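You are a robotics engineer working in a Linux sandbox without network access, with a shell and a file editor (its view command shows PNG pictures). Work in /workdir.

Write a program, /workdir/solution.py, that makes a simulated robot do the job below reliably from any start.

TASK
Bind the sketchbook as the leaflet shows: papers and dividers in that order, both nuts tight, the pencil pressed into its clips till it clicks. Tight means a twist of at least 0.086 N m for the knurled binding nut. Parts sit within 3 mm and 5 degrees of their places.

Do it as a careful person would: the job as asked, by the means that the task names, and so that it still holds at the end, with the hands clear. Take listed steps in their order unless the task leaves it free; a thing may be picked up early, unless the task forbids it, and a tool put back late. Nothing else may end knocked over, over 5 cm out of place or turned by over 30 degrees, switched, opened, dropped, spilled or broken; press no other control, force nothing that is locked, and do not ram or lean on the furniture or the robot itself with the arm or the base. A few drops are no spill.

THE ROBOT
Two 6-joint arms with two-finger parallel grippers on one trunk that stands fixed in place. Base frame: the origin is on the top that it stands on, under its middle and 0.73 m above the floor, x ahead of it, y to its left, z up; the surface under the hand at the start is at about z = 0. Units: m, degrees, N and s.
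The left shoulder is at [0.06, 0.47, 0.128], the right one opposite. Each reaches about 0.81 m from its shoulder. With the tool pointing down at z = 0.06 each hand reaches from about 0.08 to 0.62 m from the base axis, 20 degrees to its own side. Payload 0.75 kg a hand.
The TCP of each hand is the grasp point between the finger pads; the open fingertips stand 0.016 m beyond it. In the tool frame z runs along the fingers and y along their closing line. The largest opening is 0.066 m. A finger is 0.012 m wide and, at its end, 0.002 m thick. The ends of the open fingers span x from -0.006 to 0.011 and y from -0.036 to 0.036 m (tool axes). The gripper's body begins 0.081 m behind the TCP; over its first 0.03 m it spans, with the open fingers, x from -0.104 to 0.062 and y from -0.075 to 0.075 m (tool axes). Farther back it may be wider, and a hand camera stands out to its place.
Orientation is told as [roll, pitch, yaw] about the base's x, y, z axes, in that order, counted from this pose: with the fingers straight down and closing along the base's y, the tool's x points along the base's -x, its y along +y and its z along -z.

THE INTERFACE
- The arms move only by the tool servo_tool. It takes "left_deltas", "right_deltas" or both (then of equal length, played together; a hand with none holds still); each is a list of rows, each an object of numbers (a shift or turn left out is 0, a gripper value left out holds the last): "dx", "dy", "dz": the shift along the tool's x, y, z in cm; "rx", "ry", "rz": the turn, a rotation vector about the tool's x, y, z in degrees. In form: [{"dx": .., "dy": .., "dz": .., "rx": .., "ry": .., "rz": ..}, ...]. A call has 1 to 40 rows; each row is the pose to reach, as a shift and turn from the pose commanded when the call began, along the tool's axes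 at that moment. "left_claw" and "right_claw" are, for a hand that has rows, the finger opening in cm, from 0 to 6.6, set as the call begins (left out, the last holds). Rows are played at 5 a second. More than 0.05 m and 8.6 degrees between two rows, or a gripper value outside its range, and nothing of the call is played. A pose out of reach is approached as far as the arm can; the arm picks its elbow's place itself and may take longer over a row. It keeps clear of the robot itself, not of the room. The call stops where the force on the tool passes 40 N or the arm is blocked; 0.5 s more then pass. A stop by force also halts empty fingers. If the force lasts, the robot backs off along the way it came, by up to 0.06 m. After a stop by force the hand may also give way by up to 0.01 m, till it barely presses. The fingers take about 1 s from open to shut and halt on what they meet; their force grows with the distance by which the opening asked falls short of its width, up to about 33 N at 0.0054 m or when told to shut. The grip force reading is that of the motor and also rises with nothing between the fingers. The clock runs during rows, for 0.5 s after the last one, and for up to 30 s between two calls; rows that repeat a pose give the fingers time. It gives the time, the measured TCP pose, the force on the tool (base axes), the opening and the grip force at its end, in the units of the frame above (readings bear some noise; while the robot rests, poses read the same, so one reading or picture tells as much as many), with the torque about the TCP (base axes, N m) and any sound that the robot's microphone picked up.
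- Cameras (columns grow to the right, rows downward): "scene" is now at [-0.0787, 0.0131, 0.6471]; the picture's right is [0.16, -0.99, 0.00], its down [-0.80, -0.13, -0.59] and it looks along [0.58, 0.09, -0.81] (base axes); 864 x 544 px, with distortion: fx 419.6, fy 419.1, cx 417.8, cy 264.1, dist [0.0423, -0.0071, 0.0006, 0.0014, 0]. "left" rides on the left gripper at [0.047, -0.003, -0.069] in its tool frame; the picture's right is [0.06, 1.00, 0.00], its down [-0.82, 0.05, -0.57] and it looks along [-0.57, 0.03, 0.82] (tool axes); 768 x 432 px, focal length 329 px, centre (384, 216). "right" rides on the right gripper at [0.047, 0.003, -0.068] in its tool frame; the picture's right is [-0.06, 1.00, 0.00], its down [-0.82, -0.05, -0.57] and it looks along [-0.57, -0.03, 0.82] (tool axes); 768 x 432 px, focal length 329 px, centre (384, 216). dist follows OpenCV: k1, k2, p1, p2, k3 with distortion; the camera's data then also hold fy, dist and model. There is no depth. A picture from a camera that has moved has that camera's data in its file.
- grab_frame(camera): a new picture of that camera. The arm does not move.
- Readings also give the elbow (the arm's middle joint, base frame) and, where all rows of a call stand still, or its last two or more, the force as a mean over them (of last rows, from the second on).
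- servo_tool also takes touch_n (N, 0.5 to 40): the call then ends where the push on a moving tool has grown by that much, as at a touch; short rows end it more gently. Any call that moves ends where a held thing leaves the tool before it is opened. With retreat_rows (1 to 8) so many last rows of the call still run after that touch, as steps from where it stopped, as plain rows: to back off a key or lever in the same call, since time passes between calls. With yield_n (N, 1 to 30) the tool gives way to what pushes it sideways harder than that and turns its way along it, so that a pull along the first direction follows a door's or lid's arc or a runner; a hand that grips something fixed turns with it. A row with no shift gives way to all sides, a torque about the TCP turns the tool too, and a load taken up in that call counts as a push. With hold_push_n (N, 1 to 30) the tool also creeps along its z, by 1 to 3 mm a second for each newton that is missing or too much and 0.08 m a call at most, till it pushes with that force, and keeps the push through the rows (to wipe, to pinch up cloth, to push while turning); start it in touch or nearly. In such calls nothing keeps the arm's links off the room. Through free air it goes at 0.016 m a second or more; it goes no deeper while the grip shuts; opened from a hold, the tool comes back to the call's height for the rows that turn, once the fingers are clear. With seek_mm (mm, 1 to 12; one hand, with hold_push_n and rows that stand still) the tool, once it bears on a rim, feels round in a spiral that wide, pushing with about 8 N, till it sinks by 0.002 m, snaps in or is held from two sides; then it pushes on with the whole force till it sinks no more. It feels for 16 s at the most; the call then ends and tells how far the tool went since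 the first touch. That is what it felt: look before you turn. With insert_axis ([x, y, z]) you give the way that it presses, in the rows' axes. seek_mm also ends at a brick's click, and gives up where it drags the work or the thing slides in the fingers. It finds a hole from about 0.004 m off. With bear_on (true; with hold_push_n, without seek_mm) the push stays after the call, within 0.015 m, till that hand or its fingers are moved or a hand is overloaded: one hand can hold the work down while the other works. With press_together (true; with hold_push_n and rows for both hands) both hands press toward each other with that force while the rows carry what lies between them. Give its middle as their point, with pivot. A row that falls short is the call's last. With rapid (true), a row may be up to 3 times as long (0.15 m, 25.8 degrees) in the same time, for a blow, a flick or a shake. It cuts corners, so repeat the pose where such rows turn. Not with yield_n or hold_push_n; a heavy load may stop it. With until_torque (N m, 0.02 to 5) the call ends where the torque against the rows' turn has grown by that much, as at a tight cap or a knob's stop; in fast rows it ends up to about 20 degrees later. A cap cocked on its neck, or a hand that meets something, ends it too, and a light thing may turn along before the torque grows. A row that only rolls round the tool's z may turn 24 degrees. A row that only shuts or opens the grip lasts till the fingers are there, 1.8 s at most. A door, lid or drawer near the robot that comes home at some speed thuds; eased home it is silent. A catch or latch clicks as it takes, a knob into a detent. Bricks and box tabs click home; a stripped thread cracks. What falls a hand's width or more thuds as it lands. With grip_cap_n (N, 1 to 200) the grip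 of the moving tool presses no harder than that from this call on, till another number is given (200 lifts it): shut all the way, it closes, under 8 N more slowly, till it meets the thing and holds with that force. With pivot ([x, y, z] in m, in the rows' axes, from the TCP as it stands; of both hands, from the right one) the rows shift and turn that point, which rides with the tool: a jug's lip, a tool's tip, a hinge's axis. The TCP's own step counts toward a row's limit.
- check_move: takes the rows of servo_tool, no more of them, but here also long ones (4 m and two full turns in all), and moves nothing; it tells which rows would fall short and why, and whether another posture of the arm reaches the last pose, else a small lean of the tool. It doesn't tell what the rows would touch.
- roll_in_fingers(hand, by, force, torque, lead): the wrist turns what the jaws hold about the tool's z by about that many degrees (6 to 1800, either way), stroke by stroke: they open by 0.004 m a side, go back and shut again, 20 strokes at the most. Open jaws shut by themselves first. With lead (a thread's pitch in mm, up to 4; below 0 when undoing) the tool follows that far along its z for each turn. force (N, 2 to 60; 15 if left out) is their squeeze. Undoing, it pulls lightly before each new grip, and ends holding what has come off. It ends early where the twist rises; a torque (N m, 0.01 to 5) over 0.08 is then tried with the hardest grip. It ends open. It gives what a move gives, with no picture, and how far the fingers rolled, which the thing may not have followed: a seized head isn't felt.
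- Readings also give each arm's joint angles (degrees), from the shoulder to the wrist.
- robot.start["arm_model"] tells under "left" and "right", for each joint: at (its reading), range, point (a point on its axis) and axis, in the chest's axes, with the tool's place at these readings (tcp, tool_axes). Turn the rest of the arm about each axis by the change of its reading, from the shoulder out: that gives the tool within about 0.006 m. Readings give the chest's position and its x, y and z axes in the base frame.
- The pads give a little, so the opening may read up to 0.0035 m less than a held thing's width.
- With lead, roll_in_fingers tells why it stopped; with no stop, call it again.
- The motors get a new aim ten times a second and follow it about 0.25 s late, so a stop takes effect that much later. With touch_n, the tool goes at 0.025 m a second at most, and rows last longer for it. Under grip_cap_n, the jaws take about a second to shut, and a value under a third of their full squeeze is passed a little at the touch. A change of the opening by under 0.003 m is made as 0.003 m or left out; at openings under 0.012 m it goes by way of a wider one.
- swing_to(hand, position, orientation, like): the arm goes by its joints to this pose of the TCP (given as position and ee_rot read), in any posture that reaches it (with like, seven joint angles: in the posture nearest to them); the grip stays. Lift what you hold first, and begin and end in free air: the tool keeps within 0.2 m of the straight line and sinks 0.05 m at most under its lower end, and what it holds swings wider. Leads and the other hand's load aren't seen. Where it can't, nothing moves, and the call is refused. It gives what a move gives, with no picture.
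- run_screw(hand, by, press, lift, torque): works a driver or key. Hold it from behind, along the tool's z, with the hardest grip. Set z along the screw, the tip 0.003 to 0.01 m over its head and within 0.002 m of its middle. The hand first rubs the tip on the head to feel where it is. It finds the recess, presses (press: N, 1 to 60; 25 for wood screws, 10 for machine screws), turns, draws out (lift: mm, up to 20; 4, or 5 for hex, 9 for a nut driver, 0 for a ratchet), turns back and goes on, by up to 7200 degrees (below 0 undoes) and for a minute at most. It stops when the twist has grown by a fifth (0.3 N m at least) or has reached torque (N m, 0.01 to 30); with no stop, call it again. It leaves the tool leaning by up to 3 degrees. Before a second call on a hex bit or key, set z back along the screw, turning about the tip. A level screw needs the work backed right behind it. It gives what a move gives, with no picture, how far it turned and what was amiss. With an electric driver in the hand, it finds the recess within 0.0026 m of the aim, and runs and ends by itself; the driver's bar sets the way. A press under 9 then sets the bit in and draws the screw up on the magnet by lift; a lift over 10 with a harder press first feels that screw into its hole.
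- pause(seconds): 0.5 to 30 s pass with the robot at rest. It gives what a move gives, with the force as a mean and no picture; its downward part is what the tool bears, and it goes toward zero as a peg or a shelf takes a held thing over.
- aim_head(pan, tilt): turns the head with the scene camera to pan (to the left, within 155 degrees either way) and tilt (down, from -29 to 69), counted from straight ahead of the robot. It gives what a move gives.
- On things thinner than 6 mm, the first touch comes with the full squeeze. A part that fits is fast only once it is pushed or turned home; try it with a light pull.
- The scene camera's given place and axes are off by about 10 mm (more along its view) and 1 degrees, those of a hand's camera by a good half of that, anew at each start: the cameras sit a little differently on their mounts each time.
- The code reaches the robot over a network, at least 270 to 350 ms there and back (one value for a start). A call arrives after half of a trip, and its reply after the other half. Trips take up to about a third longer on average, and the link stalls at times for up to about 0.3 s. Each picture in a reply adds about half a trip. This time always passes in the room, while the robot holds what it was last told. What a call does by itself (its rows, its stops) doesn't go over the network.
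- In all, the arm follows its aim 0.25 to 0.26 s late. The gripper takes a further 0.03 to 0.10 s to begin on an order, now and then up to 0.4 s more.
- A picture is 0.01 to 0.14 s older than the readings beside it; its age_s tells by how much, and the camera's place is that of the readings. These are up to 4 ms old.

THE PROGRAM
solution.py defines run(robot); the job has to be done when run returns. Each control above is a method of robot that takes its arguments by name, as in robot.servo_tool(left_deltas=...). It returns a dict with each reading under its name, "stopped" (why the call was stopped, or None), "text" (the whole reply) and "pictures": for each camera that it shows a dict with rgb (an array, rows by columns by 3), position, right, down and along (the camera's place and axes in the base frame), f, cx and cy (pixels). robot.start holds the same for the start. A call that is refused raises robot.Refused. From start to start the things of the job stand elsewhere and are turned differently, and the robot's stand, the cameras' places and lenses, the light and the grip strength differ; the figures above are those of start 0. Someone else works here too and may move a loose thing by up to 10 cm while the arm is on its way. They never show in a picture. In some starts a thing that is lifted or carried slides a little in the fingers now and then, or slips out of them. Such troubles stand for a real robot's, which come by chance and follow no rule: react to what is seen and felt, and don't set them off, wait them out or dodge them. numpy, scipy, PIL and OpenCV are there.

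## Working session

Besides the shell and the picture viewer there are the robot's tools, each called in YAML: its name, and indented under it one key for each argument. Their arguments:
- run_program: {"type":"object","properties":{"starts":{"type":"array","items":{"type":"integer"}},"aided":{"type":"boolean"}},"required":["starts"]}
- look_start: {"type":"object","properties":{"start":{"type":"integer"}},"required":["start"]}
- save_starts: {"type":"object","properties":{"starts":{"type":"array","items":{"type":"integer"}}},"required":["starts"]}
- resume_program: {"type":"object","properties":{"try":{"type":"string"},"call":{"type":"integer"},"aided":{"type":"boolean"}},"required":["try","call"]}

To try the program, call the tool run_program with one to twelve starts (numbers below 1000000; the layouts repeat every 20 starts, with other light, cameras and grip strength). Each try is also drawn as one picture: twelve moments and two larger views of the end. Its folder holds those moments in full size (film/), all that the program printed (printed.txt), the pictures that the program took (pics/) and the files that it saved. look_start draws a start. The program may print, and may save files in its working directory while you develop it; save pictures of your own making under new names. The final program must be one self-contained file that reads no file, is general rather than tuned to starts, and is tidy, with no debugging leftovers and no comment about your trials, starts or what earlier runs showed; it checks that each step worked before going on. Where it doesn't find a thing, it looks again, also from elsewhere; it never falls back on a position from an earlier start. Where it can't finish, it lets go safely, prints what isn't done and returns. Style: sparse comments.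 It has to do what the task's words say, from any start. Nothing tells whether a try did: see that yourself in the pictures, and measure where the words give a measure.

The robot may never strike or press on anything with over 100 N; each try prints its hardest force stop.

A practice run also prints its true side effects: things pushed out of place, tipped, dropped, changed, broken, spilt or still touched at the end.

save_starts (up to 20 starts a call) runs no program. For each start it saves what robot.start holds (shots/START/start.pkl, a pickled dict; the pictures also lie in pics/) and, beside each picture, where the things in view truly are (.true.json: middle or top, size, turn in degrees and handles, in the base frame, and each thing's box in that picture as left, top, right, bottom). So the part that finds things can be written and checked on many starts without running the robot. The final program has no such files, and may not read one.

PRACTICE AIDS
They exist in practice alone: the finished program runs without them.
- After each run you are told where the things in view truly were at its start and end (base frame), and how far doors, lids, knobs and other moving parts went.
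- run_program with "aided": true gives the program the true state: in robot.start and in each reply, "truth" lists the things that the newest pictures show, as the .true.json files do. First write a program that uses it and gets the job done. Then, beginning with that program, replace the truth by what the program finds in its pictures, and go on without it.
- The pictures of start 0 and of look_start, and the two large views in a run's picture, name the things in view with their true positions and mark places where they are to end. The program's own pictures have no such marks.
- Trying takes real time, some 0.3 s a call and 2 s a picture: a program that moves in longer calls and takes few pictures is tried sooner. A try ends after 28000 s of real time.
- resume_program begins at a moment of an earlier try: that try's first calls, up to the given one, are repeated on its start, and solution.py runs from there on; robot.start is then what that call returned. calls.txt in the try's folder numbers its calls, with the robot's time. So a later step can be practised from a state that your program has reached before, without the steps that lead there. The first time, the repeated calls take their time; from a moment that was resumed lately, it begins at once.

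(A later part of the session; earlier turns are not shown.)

View /workdir/runs/028_start1/film.png

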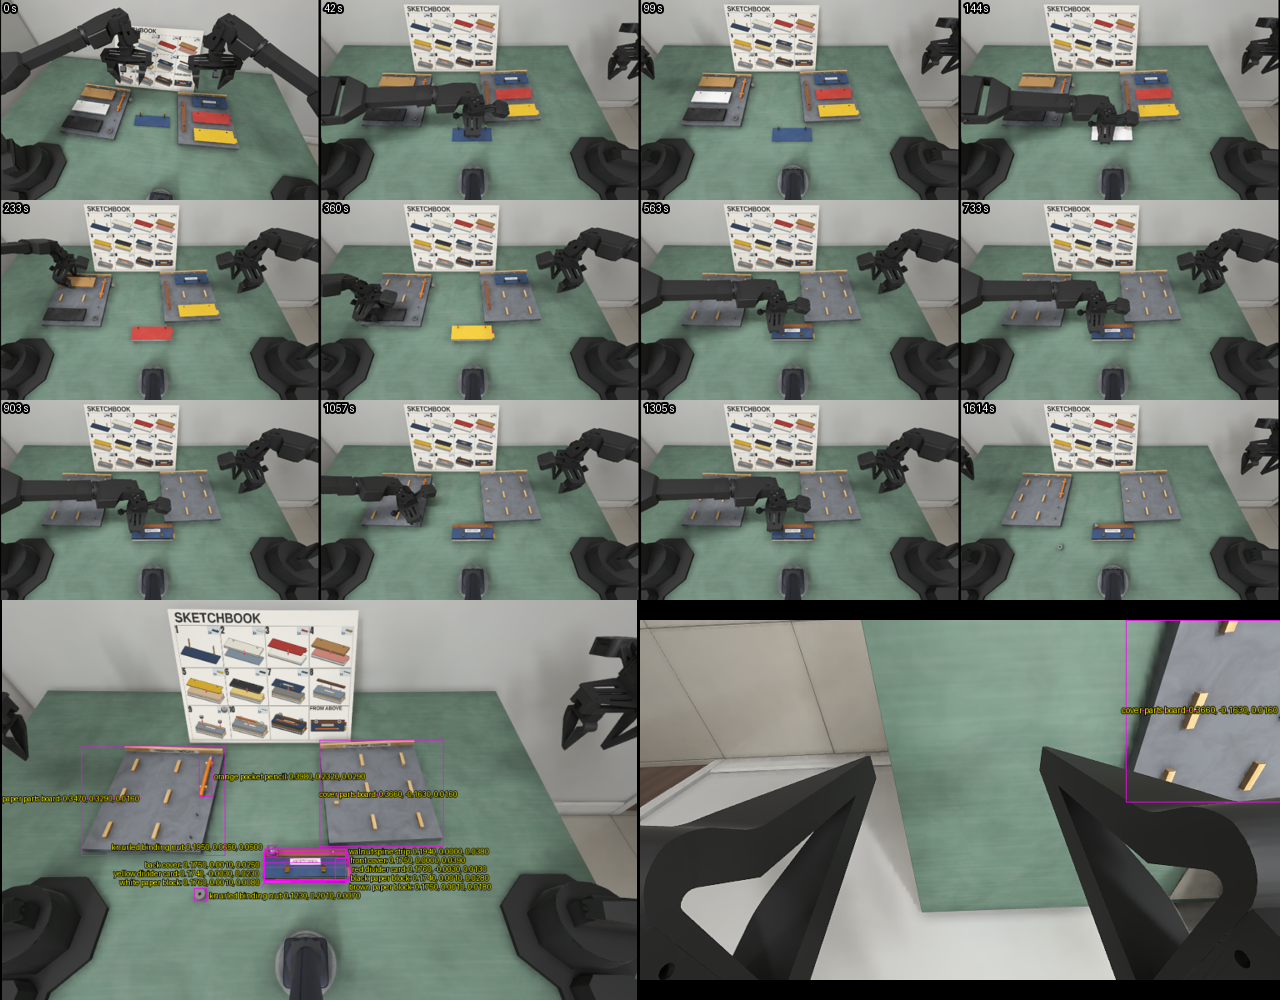

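```bash
cd /workdir && ls . src dev runs && wc -l src/*.py && cat src/a_geom.py src/b_view.py
```

```text
.:
dev
pics
runs
shots
solution.py
src
start0
v

dev:
a1.py
a2.py
a3.py
arm1.py
base0.py
build.sh
col.py
dbg.py
e1.py
e2.py
e3.py
e4.py
e5.py
e6.py
fing.py
k1.py
k2.py
k3.py
kin0.py
last.sh
lib.py
mont.py
mounts.pkl
res.py
show.py
t1.py
t10.py
t11.py
t12.py
t13.py
t14.py
t15.py
t16.py
t17.py
t18.py
t19.py
t2.py
t3.py
t4.py
t5.py
t6.py
t7.py
t8.py
t9.py
tr.py
x1.py
x2.py
x3.py
x4.py
x5.py
x6.py

runs:
002_start0
003_start0
004_start0
005_start1
005_start2
005_start4
005_start9
006_start2
007_start2
008_start2
009_start2
010_start2
011_start2
012_start2
012_start7
013_start1
013_start10
013_start14
013_start18
013_start19
013_start5
013_start7
013_start8
014_start2
014_start3
015_start2
016_start2
017_start2
018_start2
019_start2
020_start2
021_start2
022_start2
023_start2
024_start2
025_start2
026_start2
027_start2
028_start1
028_start2

src:
a_geom.py
b_view.py
c_parts.py
c_small.py
d_arm.py
e_job.py
f_leaves.py
g_nuts.py
h_pencil.py
z_main.py
  102 src/a_geom.py
  247 src/b_view.py
  125 src/c_parts.py
  123 src/c_small.py
  293 src/d_arm.py
  209 src/e_job.py
  125 src/f_leaves.py
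  334 src/g_nuts.py
  116 src/h_pencil.py
   39 src/z_main.py
 1713 total
"""Binds the sketchbook: stacks the leaves on the posts, tightens both nuts, clips the pencil in."""
from contextlib import suppress

import cv2
import numpy as np
from scipy.ndimage import gaussian_filter1d
from scipy.spatial.transform import Rotation

MM = 0.001
DEG = np.pi / 180
EX, EY, EZ = np.eye(3)
DOWN = np.diag([-1.0, 1.0, -1.0])


class Trouble(Exception):
    pass


def rot(vec):
    return cv2.Rodrigues(np.asarray(vec, float).reshape(3, 1))[0]


def rotvec(R):
    return Rotation.from_matrix(R).as_rotvec()


def frame(p=(0, 0, 0), R=np.eye(3)):
    T = np.eye(4)
    T[:3, :3], T[:3, 3] = R, p
    return T


def flat(p, yaw):
    return frame(p, rot(EZ * yaw))


def inv(T):
    return frame(-T[:3, :3].T @ T[:3, 3], T[:3, :3].T)


def apply(T, pts):
    return np.asarray(pts, float) @ T[:3, :3].T + T[:3, 3]


def shifted(T, d):
    return frame(T[:3, 3] + d, T[:3, :3])


def gap(A, B):
    """Shift and turn, in the parent's axes, that take frame A to frame B."""
    return np.r_[B[:3, 3] - A[:3, 3], rotvec(B[:3, :3] @ A[:3, :3].T)]


def nudged(T, d):
    return frame(T[:3, 3] + d[:3], rot(d[3:]) @ T[:3, :3])


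def yaw_of(T):
    return np.arctan2(T[1, 0], T[0, 0])


def tilt_of(T):
    return np.arccos(np.clip(T[2, 2], -1, 1))


def wrap(a):
    return (a + np.pi) % (2 * np.pi) - np.pi


def unit(v):
    return v / np.maximum(np.linalg.norm(v, axis=-1, keepdims=True), 1e-12)


def norm(v):
    return float(np.linalg.norm(v))


def hand_down(p, yaw, lean=0.0):
    """A tool pose; a positive lean lowers the gripper's long side, a negative one the camera's side."""
    return frame(p, rot(EZ * yaw) @ rot(EY * lean) @ DOWN)


def backed(T, d):
    return T @ frame(-EZ * d)


def level(T, z):
    return flat([*T[:2, 3], z], yaw_of(T))


def turned(T, really=True):
    return T @ flat([0, 0, 0], np.pi * really)


def raised(T, z):
    return shifted(T, EZ * max(0, z - T[2, 3]))


def check(good, otherwise):
    if not good:
        raise Trouble(otherwise)


# Colours are log(R/G), log(B/G) and log brightness, with the table top as the reference.
TABLE = np.array([-0.19, -0.11, 0.0])
HUES = {'blue': (-0.28, 0.35), 'brown': (0.26, -0.46), 'orange': (0.52, -0.60), 'red': (0.93, -0.10),
        'yellow': (0.17, -1.10), 'walnut': (0.36, -0.28), 'brass': (0.14, -0.85), 'table': (-0.19, -0.11)}
GAMMA = 2.2


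def sample(img, uv):
    shape = uv.shape[:-1]
    uv = uv.astype(np.float32).reshape(shape[0], -1, 2)
    out = cv2.remap(img, uv, None, cv2.INTER_LINEAR, borderMode=cv2.BORDER_REPLICATE)
    return out.reshape(shape + img.shape[2:])


def step(x, width):
    return 0.5 + 0.5 * np.tanh(x / width)


def given_pose(pic):
    return frame(pic['position'], Rotation.from_matrix(np.c_[pic['right'], pic['down'], pic['along']]).as_matrix())


class View:
    """A picture with the camera's pose and a mask of the pixels that nothing of the robot hides."""

    def __init__(self, pic, pose):
        self.rgb = pic['rgb'].astype(np.float32)
        self.pose = pose
        self.focal = np.array([pic['f'], pic.get('fy', pic['f'])])
        self.centre = np.array([pic['cx'], pic['cy']]) - 0.5
        self.dist = np.array(pic.get('dist', np.zeros(5)), float)
        self.free = np.zeros(self.rgb.shape[:2], np.float32)
        self.free[3:-3, 3:-3] = 1
        log = np.log(cv2.GaussianBlur(self.rgb, (0, 0), 1.0) + 6)
        tone = np.dstack([log[..., 0] - log[..., 1], log[..., 2] - log[..., 1], log.mean(2)])
        few = tone[::3, ::3].reshape(-1, 3)
        green = few[(few[:, 0] < -0.09) & (few[:, 1] < -0.02) & (few[:, 1] > -0.3) & (few[:, 2] > 3.9)]
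        table = np.median(green, 0) if len(green) > 300 else TABLE + [0, 0, 4.8]
        self.tone = (tone - table + TABLE).astype(np.float32)
        self.maps = {}

    @property
    def eye(self):
        return self.pose[:3, 3]

    def pixel(self, pts):
        c = (np.asarray(pts, float) - self.eye) @ self.pose[:3, :3]
        xy = np.clip(c[..., :2] / np.maximum(c[..., 2:], 1e-3), -2.5, 2.5)
        if self.dist.any():
            k1, k2, p1, p2, k3 = self.dist
            x, y = xy[..., 0], xy[..., 1]
            r2 = x * x + y * y
            near = np.minimum(r2, 2.5)
            k = 1 + near * (k1 + near * (k2 + near * k3))
            xy = np.stack([x * k + 2 * p1 * x * y + p2 * (r2 + 2 * x * x), y * k + p1 * (r2 + 2 * y * y) + 2 * p2 * x * y], -1)
        return xy * self.focal + self.centre

    def hide(self, pts, margin=3, flat=False):
        """Masks the convex hull of these points, or of these pixels if flat."""
        uv = pts if flat else self.pixel(pts)
        hull = cv2.convexHull(np.round(uv).astype(np.int32))
        cv2.fillConvexPoly(self.free, hull, 0)
        cv2.polylines(self.free, [hull], True, 0, 2 * margin + 1)

    def shows(self, pts):
        return sample(self.free, self.pixel(pts)) > 0.99

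    def likeness(self, colour):
        if colour not in self.maps:
            a, b, light = self.tone.transpose(2, 0, 1)
            if colour in HUES:
                size = np.hypot(*HUES[colour])
                ca, cb = np.array(HUES[colour]) / size
                along, across = (a * ca + b * cb) / size, np.abs(a * cb - b * ca)
                like = step(along - 0.55, 0.12) * step(1.8 - along, 0.2) * step(0.06 + 0.11 * size - across, 0.035)
            else:
                like = step(0.11 - np.hypot(a, b - 0.01), 0.03)
                if colour == 'white':
                    like = like * step(light - 0.2, 0.1)
                elif colour == 'black':
                    like = like * step(-0.62 - light, 0.12)
            self.maps[colour] = like.astype(np.float32)
        return self.maps[colour]

    def grain(self):
        """The direction of edges, as cosine and sine of twice its angle, and their strength from 0 to 1."""
        if 'grain' not in self.maps:
            log = np.log(cv2.GaussianBlur(self.rgb, (0, 0), 0.8) + 12)
            log = 2 * log - log.mean(2, keepdims=True)
            gx, gy = (cv2.Sobel(log, -1, *order, scale=1 / 8) for order in ((1, 0), (0, 1)))
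            grain = np.dstack([(gx * gx - gy * gy).sum(2), 2 * (gx * gy).sum(2), (gx * gx + gy * gy).sum(2)])
            grain = cv2.GaussianBlur(grain, (0, 0), 0.8)
            grain /= grain[..., 2:] + 4 * np.median(grain[self.free > 0, 2]) + 3e-4
            self.maps['grain'] = grain * self.free[..., None]
        return self.maps['grain']

    def ground(self, uv, z):
        """Where the ray through a pixel of an undistorted picture meets the level plane at z."""
        ray = self.pose[:3, :3] @ np.r_[(uv - self.centre) / self.focal, 1]
        return self.eye + ray * (z - self.eye[2]) / min(ray[2], -1e-3)

    def plan(self, img, middle, half, res):
        """The picture laid out on the level plane through middle: rows along y, columns along x."""
        xs, ys = (np.arange(-round(h / res), round(h / res) + 1) * res for h in half)
        grid = np.stack(np.broadcast_arrays(xs[None], ys[:, None], 0.0), -1) + middle
        uv = self.pixel(grid)
        return sample(img, uv), (sample(self.free, uv) > 0.99).astype(np.float32), grid

    def edges(self, img, uv, normal, reach, falling):
        """Offsets and strengths of the three clearest edges along each normal."""
        s = np.arange(-reach - 2.5, reach + 2.6, 0.5)
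        at = uv[:, None] + s[None, :, None] * normal[:, None]
        side = (normal[:, ::-1] * [1, -1])[:, None]
        profile = sum(sample(img, at + t * side) for t in (-1.5, 0, 1.5)) / 3
        if not falling:
            level = profile.mean(axis=(1, 2), keepdims=True) + 8
            profile = (profile / level) ** GAMMA * level / GAMMA
        slope = gaussian_filter1d(profile, 1.7, axis=1, order=1, mode='nearest') * 2
        slope = np.maximum(-slope, 0) if falling else np.linalg.norm(slope.reshape(*at.shape[:2], -1), axis=2)
        a, b, c = slope[:, 3:-5], slope[:, 4:-4], slope[:, 5:-3]
        peaks = np.where((b > a) & (b >= c) & (sample(self.free, at)[:, 4:-4] > 0.99), b, 0)
        offsets = s[4:-4] + 0.25 * (a - c) / np.minimum(a - 2 * b + c, -1e-9)
        best = np.argsort(-peaks, axis=1)[:, :3]
        return np.take_along_axis(offsets, best, 1), np.take_along_axis(peaks, best, 1)


def line(a, b, out, gauge=3 * MM):
    """Rows of point, tangent and outward direction along a straight edge."""
    a, b = np.array(a, float), np.array(b, float)
    n = max(2, int(norm(b - a) / gauge))
    t = (np.arange(n)[:, None] + 0.5) / n
    return np.hstack([a + t * (b - a), np.tile(np.r_[unit(b - a), out], (n, 1))])


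def ring(centre, radius, n, start=0.0, sweep=2 * np.pi):
    t = start + (np.arange(n) + 0.5) / max(n, 1) * sweep
    out = np.c_[np.cos(t), np.sin(t), np.zeros(n)]
    return np.hstack([centre + radius * out, np.cross(EZ, out), out])


def rod(a, b, radius, eye, gauge=2 * MM):
    a, b = np.array(a, float), np.array(b, float)
    side = unit(np.cross(b - a, eye - a))
    return np.vstack([line(a + s * radius * side, b + s * radius * side, s * side, gauge) for s in (1, -1)])


def lathe(centre, profile, eye, gauge):
    """The outline, seen from above, of an upright turned body; profile lists radius and height from the bottom up."""
    eye = eye - centre
    far, azimuth = max(norm(eye[:2]), 1e-6), np.arctan2(eye[1], eye[0])
    walls = list(zip(profile, profile[1:]))
    limits = [np.arccos(np.clip((r - (r - r1) / (z1 - z) * (eye[2] - z)) / far, -1, 1)) for (r, z), (r1, z1) in walls]
    rows = []
    for side in (1, -1):
        for ((r, z), (r1, z1)), limit in zip(walls, limits):
            out = np.array([np.cos(azimuth + side * limit), np.sin(azimuth + side * limit), 0])
            if 0 < limit < np.pi:
                rows.append(line(centre + r * out + EZ * z, centre + r1 * out + EZ * z1, out, gauge))
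        for (r, z), a, b in zip(profile, [0] + limits, limits + [np.pi]):
            rows.append(ring(centre + EZ * z, r, max(0, round((b - a) * r / gauge * 2)), azimuth + side * a, side * (b - a)))
    return np.vstack(rows)


def prism(corners, low, high, eye, rims=True):
    """The outline of an upright prism, with the top rims of the walls that face the eye."""
    edges = []
    for a, b in zip(corners, np.roll(corners, -1, axis=0)):
        out = unit(np.array([b[1] - a[1], a[0] - b[0], 0]))
        facing = out[:2] @ (eye[:2] - a)
        wall = facing * (high - low) / max(norm(eye - [*(a + b) / 2, high]) ** 2, 1e-9)
        edges.append(line([*a, low if facing > 0 else high], [*b, low if facing > 0 else high], out))
        if rims and wall > 0.012:
            edges.append(line([*a, high], [*b, high], out))
    return np.vstack(edges)


class Fit:
    def __init__(self, pose, info, hits, seen):
        self.pose, self.info, self.hits, self.seen = pose, info, hits, seen
        self.share = hits / max(seen, 1)


def fit(view, shape, pose, spread, reaches, colour=None, prior=None):
    """Moves a thing's pose till its edges lie on those of the picture or of a colour's region.

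    spread gives the standard deviations of the prior pose: three shifts and three turns in base axes.
    """
    prior = pose if prior is None else prior
    stiff = np.diag(1 / np.asarray(spread, float) ** 2)
    img, faint = (view.likeness(colour), 0.04) if colour else (view.rgb, 1.5)
    info, hits, seen = np.zeros((6, 6)), 0, 0
    for reach in reaches:
        rows = shape(apply(inv(pose), view.eye))
        rows = rows[view.shows(apply(pose, rows[:, :3]))] if len(rows) else rows
        if len(rows) < 4:
            return Fit(pose, info, 0, 0)
        pts = apply(pose, rows[:, :3])
        uv = view.pixel(pts)
        normal = unit(view.pixel(pts + 1e-4 * rows[:, 3:6] @ pose[:3, :3].T) - uv)[:, ::-1] * [1, -1]
        outward = view.pixel(pts + 1e-4 * rows[:, 6:9] @ pose[:3, :3].T) - uv
        normal *= np.where((normal * outward).sum(1) < 0, -1, 1)[:, None]
        offsets, strength = view.edges(img, uv, normal, reach, colour is not None)
        clear = strength > np.maximum(faint, 0.2 * strength[:, :1])
        for scale in np.array([0.6, 0.4, 0.25, 0.2]) * reach:
            pts = apply(pose, rows[:, :3])
            now = view.pixel(pts)
            miss = offsets - ((now - uv) * normal).sum(1)[:, None]
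            pick = np.argmax(np.where(clear, np.sqrt(strength) / (1 + (miss / scale) ** 2), -1), 1)[:, None]
            miss, found, power = (np.take_along_axis(x, pick, 1)[:, 0] for x in (miss, clear, strength))
            J = np.stack([((view.pixel(pts + 1e-5 * e) - now) * normal).sum(1) / 1e-5 for e in np.eye(3)], 1)
            J = np.hstack([J, np.cross(pts - pose[:3, 3], J)])
            w = found * np.minimum(1, power / (3 * faint)) / (1 + (miss / scale) ** 2) ** 2 / max(0.7, reach / 4) ** 2
            info = J.T @ (J * w[:, None])
            pose = nudged(pose, np.linalg.solve(info + stiff, J.T @ (w * miss) + stiff @ gap(pose, prior)))
        hits, seen = int((found & (np.abs(miss) < max(0.9, reach / 4))).sum()), len(rows)
    return Fit(pose, info, hits, seen)


def spread(across, height, tilt, yaw):
    return np.array([across * MM, across * MM, height * MM, tilt * DEG, tilt * DEG, yaw * DEG])


def find_bar(view, colour, size, middle, half, yaws, res=1.5 * MM, allowed=None):
    """Best match of a coloured rectangle on a level plane: its score from 0 to 1 and its pose."""
    length, width = size
    pad = length / 2 + 10 * MM
    like, free, grid = view.plan(view.likeness(colour), middle, np.add(half, pad), res)
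    n = int(pad / res)
    y, x = np.mgrid[-n:n + 1, -n:n + 1] * res
    best = (0.0, flat(middle, yaws[0]))
    for yaw in yaws:
        u, v = x * np.cos(yaw) + y * np.sin(yaw), y * np.cos(yaw) - x * np.sin(yaw)
        beyond = np.maximum(np.abs(u) - length / 2, np.abs(v) - width / 2)
        score = 1
        for band, value in (((beyond < 0) & (beyond > -9 * MM), like), ((beyond > MM) & (beyond < 8 * MM), 1 - like)):
            band = (band / band.sum()).astype(np.float32)
            shown = cv2.matchTemplate(free, band, cv2.TM_CCORR)
            score = score * cv2.matchTemplate(value * free, band, cv2.TM_CCORR) / np.maximum(shown, 0.45)
        places = grid[n:-n, n:-n]
        if allowed:
            score = score * allowed(places)
        k = np.unravel_index(np.argmax(score), score.shape)
        if score[k] > best[0]:
            best = (float(score[k]), flat(places[k], yaw))
    return best
```

```bash
cd /workdir && cat src/c_parts.py src/c_small.py
```

```text
LENGTH, WIDTH = 160 * MM, 56 * MM
POSTS = np.array([[-55, 19.5, 0], [55, 19.5, 0]]) * MM
POST_TOP, POST_RADIUS, HOLE_RADIUS = 50 * MM, 2.55 * MM, 3 * MM
RISER = 26 * MM


def rectangle(length, width):
    return np.array([[-1, -1], [1, -1], [1, 1], [-1, 1]]) * [length / 2, width / 2]


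def box(length, width, low, high):
    return np.array([[*corner, z] for corner in rectangle(length, width) for z in (low, high)])


class Leaf:
    """A flat part. Its frame is in the middle of its underside, x toward the tabs, y toward the spine."""

    def __init__(self, name, colour, thick, squeeze, width=WIDTH, tab=False):
        self.name, self.colour, self.thick, self.squeeze, self.width, self.tab = name, colour, thick, squeeze, width, tab
        self.holes = POSTS * [1, width == WIDTH, 0]
        self.pose = None

    def outline(self, eye, rims=False):
        rows = prism(rectangle(LENGTH, self.width), 0, self.thick, eye, rims)
        return rows[rows[:, 0] < LENGTH / 2 - 0.1 * MM] if self.tab else rows

    def shape(self, eye):
        return np.vstack([self.outline(eye, True)] + [ring(h + EZ * self.thick, HOLE_RADIUS, 12) for h in self.holes])

    def corners(self):
        return box(LENGTH + 16 * MM * self.tab, self.width, 0, self.thick)


def post_outline(post, base, eye):
    profile = [(POST_RADIUS, base + MM), (POST_RADIUS, POST_TOP - 1.5 * MM), (1.5 * MM, POST_TOP)]
    rows = lathe(post, profile, eye, 1.2 * MM)
    return rows[rows[:, 2] > base + 1.01 * MM]


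def stands_out(view, spots, radius):
    """How much the colour at these spots differs from that round them, on average."""
    spots = spots[view.shows(spots)]
    if not len(spots):
        return 0.0
    inner, outer = (sample(view.tone, view.pixel(spots[:, None] + ring(0, k * radius, 10)[:, :3])) for k in (0.5, 1.9))
    return float(np.linalg.norm(inner - np.median(outer, 1, keepdims=True), axis=2).mean())


def fit_leaf(view, leaf, guess, room, shape=None):
    rough = fit(view, leaf.outline, guess, room, (20, 12, 6), leaf.colour)
    return fit(view, shape or leaf.shape, rough.pose, room, (6, 3.5, 2.5, 2.5), prior=guess)


def find_leaf(view, leaf, near, half, turn):
    """The best match for a leaf that lies level at the height of near, within half and turn of it."""
    yaws = yaw_of(near) + np.arange(-turn, turn + 1, 3) * DEG
    score, top = find_bar(view, leaf.colour, (LENGTH, leaf.width), near[:3, 3] + EZ * leaf.thick, (half, half), yaws)
    return score, shifted(top, -EZ * leaf.thick)


class Book:
    """The back cover and what is stacked on it."""

    def __init__(self):
        self.leaves = [Leaf('back cover', 'blue', 4 * MM, 20)]
        self.bare = [0, 1]
        self.pose = None

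    @property
    def height(self):
        return sum(leaf.thick for leaf in self.leaves)

    def seat(self, leaf):
        """Where a leaf lies, or is to lie, in the book's frame."""
        below = self.leaves[:self.leaves.index(leaf)] if leaf in self.leaves else self.leaves
        return frame(POSTS[0] - leaf.holes[0] + EZ * sum(other.thick for other in below))

    @property
    def top(self):
        return [leaf for leaf in self.leaves if leaf.width == WIDTH][-1]

    def face(self):
        """The part of the top leaf that the strip leaves in sight, and its place in the book's frame."""
        top, covered = self.top, self.leaves[-1].width % WIDTH
        return Leaf(top.name, top.colour, top.thick, 0, WIDTH - covered, top.tab), shifted(self.seat(top), -EY * covered / 2)

    def covers(self, pts, margin=0.0):
        return np.all(np.abs(apply(inv(self.pose), pts)[..., :2]) < [LENGTH / 2 + margin, WIDTH / 2 + margin], -1)

    def posts(self, eye):
        return np.vstack([np.zeros((0, 9))] + [post_outline(POSTS[k], max(self.height, 20 * MM), eye) for k in self.bare])

    def shape(self, eye):
        seats = [(leaf, self.seat(leaf)[:3, 3]) for leaf in self.leaves[self.leaves.index(self.top):]]
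        return np.vstack([leaf.outline(eye - at, True) + np.r_[at, np.zeros(6)] for leaf, at in seats] + [self.posts(eye)])

    def fit(self, view, guess, room):
        face, seat = self.face()
        rough = fit(view, face.outline, guess @ seat, room, (20, 12, 6), face.colour)
        return fit(view, self.shape, rough.pose @ inv(seat), room, (9, 6, 3.5, 2.5, 2.5), prior=guess)

    def find_posts(self, view, near, half=14 * MM):
        """Matches the outlines of the posts against the brass in the picture: their scores from 0 to 1 and the pose."""
        steps = np.arange(-half, half + 1e-6, 0.5 * MM)
        shifts = np.stack(np.broadcast_arrays(steps[:, None], steps[None], 0.0), -1).reshape(-1, 1, 3)
        scores = []
        for k, post in enumerate(POSTS):
            rows = post_outline(post, max(self.height, 37 * MM), apply(inv(near), view.eye))
            inner, outer = (view.pixel(apply(near, rows[:, :3] + d * rows[:, 6:] + shifts)) for d in (-0.9 * MM, 1.2 * MM))
            shown = sample(view.free, inner) * sample(view.free, outer)
            brass = view.likeness('brass')
            match = (shown * sample(brass, inner) * (1 - sample(brass, outer))).sum(1) * (k in self.bare)
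            scores.append((match / np.maximum(shown.sum(1), 0.6 * len(rows))).reshape(len(steps), -1))
        row = np.argmax(cv2.blur(scores[0], (1, 2)).max(1) + cv2.blur(scores[1], (1, 2)).max(1))
        best, ys = [score[row].max() for score in scores], [steps[np.argmax(score[row])] for score in scores]
        if min(best) < 0.2:
            ys = [ys[np.argmax(best)]] * 2
        yaw = (ys[1] - ys[0]) / (POSTS[1, 0] - POSTS[0, 0])
        return best, near @ flat([steps[row] + yaw * POSTS[0, 1], np.mean(ys), 0], yaw)

    def fit_posts(self, view, guess, room):
        rough = fit(view, self.posts, guess, room, (5, 3), 'brass')
        return fit(view, self.shape, rough.pose, room, (3, 2.5, 2), prior=guess)


# The nut's frame is in the middle of its knurled head, with z up and the collar below.
NUT_RADIUS, NUT_HALF, COLLAR_RADIUS, NUT_FOOT, BORE = np.array([10.3, 4.5, 6.7, 8.5, 2.88]) * MM
BOARD = 18 * MM
TIPPED = 51.5 * DEG
NUT_FACE = np.vstack([ring(EZ * NUT_HALF, 9.9 * MM, 36), ring(EZ * NUT_HALF, BORE, 24)])
NUT_EDGES = np.vstack([NUT_FACE, ring(-EZ * NUT_HALF, NUT_RADIUS, 24), ring(-EZ * NUT_FOOT, COLLAR_RADIUS, 24),
                       ring(-EZ * NUT_FOOT, BORE, 18)]
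                      + [line(p[:3] - EZ * NUT_HALF, p[:3] + EZ * NUT_HALF, p[6:], 2.9 * MM) for p in ring(0, NUT_RADIUS, 16)])


def nut_edges(eye):
    """The nut's rims and ribs that it doesn't hide itself."""
    rays = NUT_EDGES[:, None, :3] + unit(eye - NUT_EDGES[:, :3])[:, None] * np.array([0.7, 1.5, 3, 6, 10])[:, None] * MM
    radius, z = np.linalg.norm(rays[..., :2], axis=2), rays[..., 2]
    solid = (z < NUT_HALF) & (z > -NUT_FOOT) & (radius < np.where(z > -NUT_HALF, NUT_RADIUS, COLLAR_RADIUS))
    return NUT_EDGES[~solid.any(1)]


def fit_nut(view, guesses, room):
    return max((fit(view, lambda eye: NUT_FACE, T, room, (8, 4, 2.5, 2)) for T in guesses), key=lambda found: found.hits)


def nut_rests(step):
    """The ways a nut can rest, as turns and heights over its floor: upright, upside down, tipped, on its side."""
    yield np.eye(3), NUT_FOOT
    yield rot(EY * np.pi), NUT_HALF
    for tilt in (TIPPED, 90 * DEG):
        for azimuth in np.arange(0, 360, step) * DEG:
            yield rot(EZ * azimuth) @ rot(EY * tilt), NUT_RADIUS * np.sin(tilt) + NUT_HALF * np.cos(tilt)


def nut_scores(view, pose, shifts):
    """How well the picture's edges run as those of a nut at this pose, for each shift of it."""
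    rows = nut_edges(apply(inv(pose), view.eye))
    at, uv = view.pixel(apply(pose, rows[:, :3])), view.pixel(pose[:3, 3])
    along = view.pixel(apply(pose, rows[:, :3] + MM * rows[:, 3:6])) - at
    weight, angle = np.linalg.norm(along, axis=1), 2 * np.arctan2(along[:, 1], along[:, 0])
    places = view.pixel(pose[:3, 3] + shifts) - uv
    size, reach = (int(min(np.abs(d).max(), 150)) + 2 for d in (at - uv, places))
    x, y = np.clip(np.round(at - uv + size).astype(int), 0, 2 * size).T
    patch = sample(view.grain()[..., :2], uv + np.mgrid[-size - reach:size + reach + 1, -size - reach:size + reach + 1].T)
    axis = view.pixel(apply(pose, EZ * MM)) - uv
    lengthwise = np.cos(angle - 2 * np.arctan2(axis[1], axis[0])) > 0
    scores = []
    for part in (weight * lengthwise, weight * ~lengthwise):
        template = np.zeros((2 * size + 1, 2 * size + 1, 2), np.float32)
        np.add.at(template, (y, x), -np.c_[np.cos(angle), np.sin(angle)] * (part / max(part.sum(), 1))[:, None])
        scores.append(sample(cv2.matchTemplate(patch, template, cv2.TM_CCORR), places + reach))
    return 0.75 * np.min(scores, 0) + 0.25 * np.max(scores, 0)


def match_nut(views, near, half, step=15, floors=(0, BOARD)):
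    """The best match for a nut that the first view shows near this point."""
    shifts = np.mgrid[-20:21, -20:21, 0:1].T[0] * half / 20
    best = (-1.0, None)
    for floor in floors:
        for R, height in nut_rests(step):
            pose = frame(views[0].ground(views[0].pixel(near), floor + height), R)
            scores = [nut_scores(view, pose, shifts) for view in views]
            scores = np.mean(scores[:1] + [cv2.dilate(score, np.ones((5, 5))) for score in scores[1:]], 0)
            k = np.unravel_index(np.argmax(scores), scores.shape)
            if scores[k] > best[0]:
                best = (float(scores[k]), shifted(pose, shifts[k]))
    return best


def find_nuts(view, allowed, count=12):
    """Matches for nuts where edges of all directions come together, the best first."""
    scale = view.focal[0] / norm(view.ground(view.centre - [0, 120], BOARD) - view.eye)
    grain = cv2.GaussianBlur(view.grain(), (0, 0), 0.7 * NUT_RADIUS * scale)
    grey = cv2.GaussianBlur(step(0.22 - np.hypot(*view.tone[..., :2].transpose(2, 0, 1)), 0.04), (0, 0), 0.5 * NUT_RADIUS * scale)
    busy = (grain[..., 2] - 0.7 * np.linalg.norm(grain[..., :2], axis=2)) * grey * view.free
    peaks = np.argwhere((busy == cv2.dilate(busy, np.ones((11, 11)))) & (busy > 0.06))
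    places = [view.ground(uv, BOARD) for uv in peaks[np.argsort(-busy[tuple(peaks.T)])][:, ::-1]]
    return sorted((match_nut([view], p, 10 * MM, 24) for p in list(filter(allowed, places))[:count]), key=lambda m: -m[0])



def lowest(pose, pts):
    return apply(pose, pts)[:, 2].min()


def blocked(views, pts):
    """Which points no picture shows in front of the bare table or, if they lie higher than it, of a board."""
    seen, free = np.zeros(len(pts), bool), np.zeros(len(pts), bool)
    for view in views:
        shown, uv = view.shows(pts), view.pixel(pts)
        a, b, _ = sample(view.tone, uv).T
        seen |= shown
        free |= shown & np.where(pts[:, 2] > BOARD, a - b < 0.15, sample(view.likeness('table'), uv) > 0.3)
    return seen & ~free


# The pencil's frame is in its middle, with x toward the tip.
PENCIL_HALF, PENCIL_RADIUS, PENCIL_CONE = 60 * MM, 4 * MM, 13.5 * MM
PENCIL_BOX = box(2 * PENCIL_HALF, 2 * PENCIL_RADIUS, -PENCIL_RADIUS, PENCIL_RADIUS)
CLIPPED = np.array([0, -15, 41]) * MM


def pencil_outline(eye):
    blunt, neck = -EX * PENCIL_HALF, EX * (PENCIL_HALF - PENCIL_CONE)
    rows = [rod(blunt, neck, PENCIL_RADIUS, eye)]
    for end, out in ((blunt, -EX), (neck, EX)):
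        side = unit(np.cross(EX, eye - end))
        bulge = -np.sign((eye - end) @ out) * unit(np.cross(side, EX)) * PENCIL_RADIUS * 0.9
        rows.append(line(end + bulge - 2 * MM * side, end + bulge + 2 * MM * side, out, 0.6 * MM))
    return np.vstack(rows)


def fit_pencil(view, guess, room):
    rough = fit(view, pencil_outline, guess, room, (14, 9, 5), 'orange')
    return fit(view, pencil_outline, rough.pose, room, (3.5, 2.5), prior=guess)


def find_pencil(view, middle, half, yaws, res=MM):
    """Best match for the pencil's painted part; the tip is at the end that bare wood follows."""
    score, T = find_bar(view, 'orange', (2 * PENCIL_HALF - PENCIL_CONE, 2 * PENCIL_RADIUS), middle, half, yaws, res)
    beyond = EX * (PENCIL_HALF - PENCIL_CONE / 2 + np.arange(1, 11)[:, None] * MM)
    wood = [(np.linalg.norm(sample(view.tone, view.pixel(apply(way, beyond)))[:, :2] - [0.18, -0.33], axis=1) < 0.15).sum()
            for way in (T, turned(T))]
    return score, turned(T, wood[1] > wood[0]) @ frame(EX * PENCIL_CONE / 2)
```

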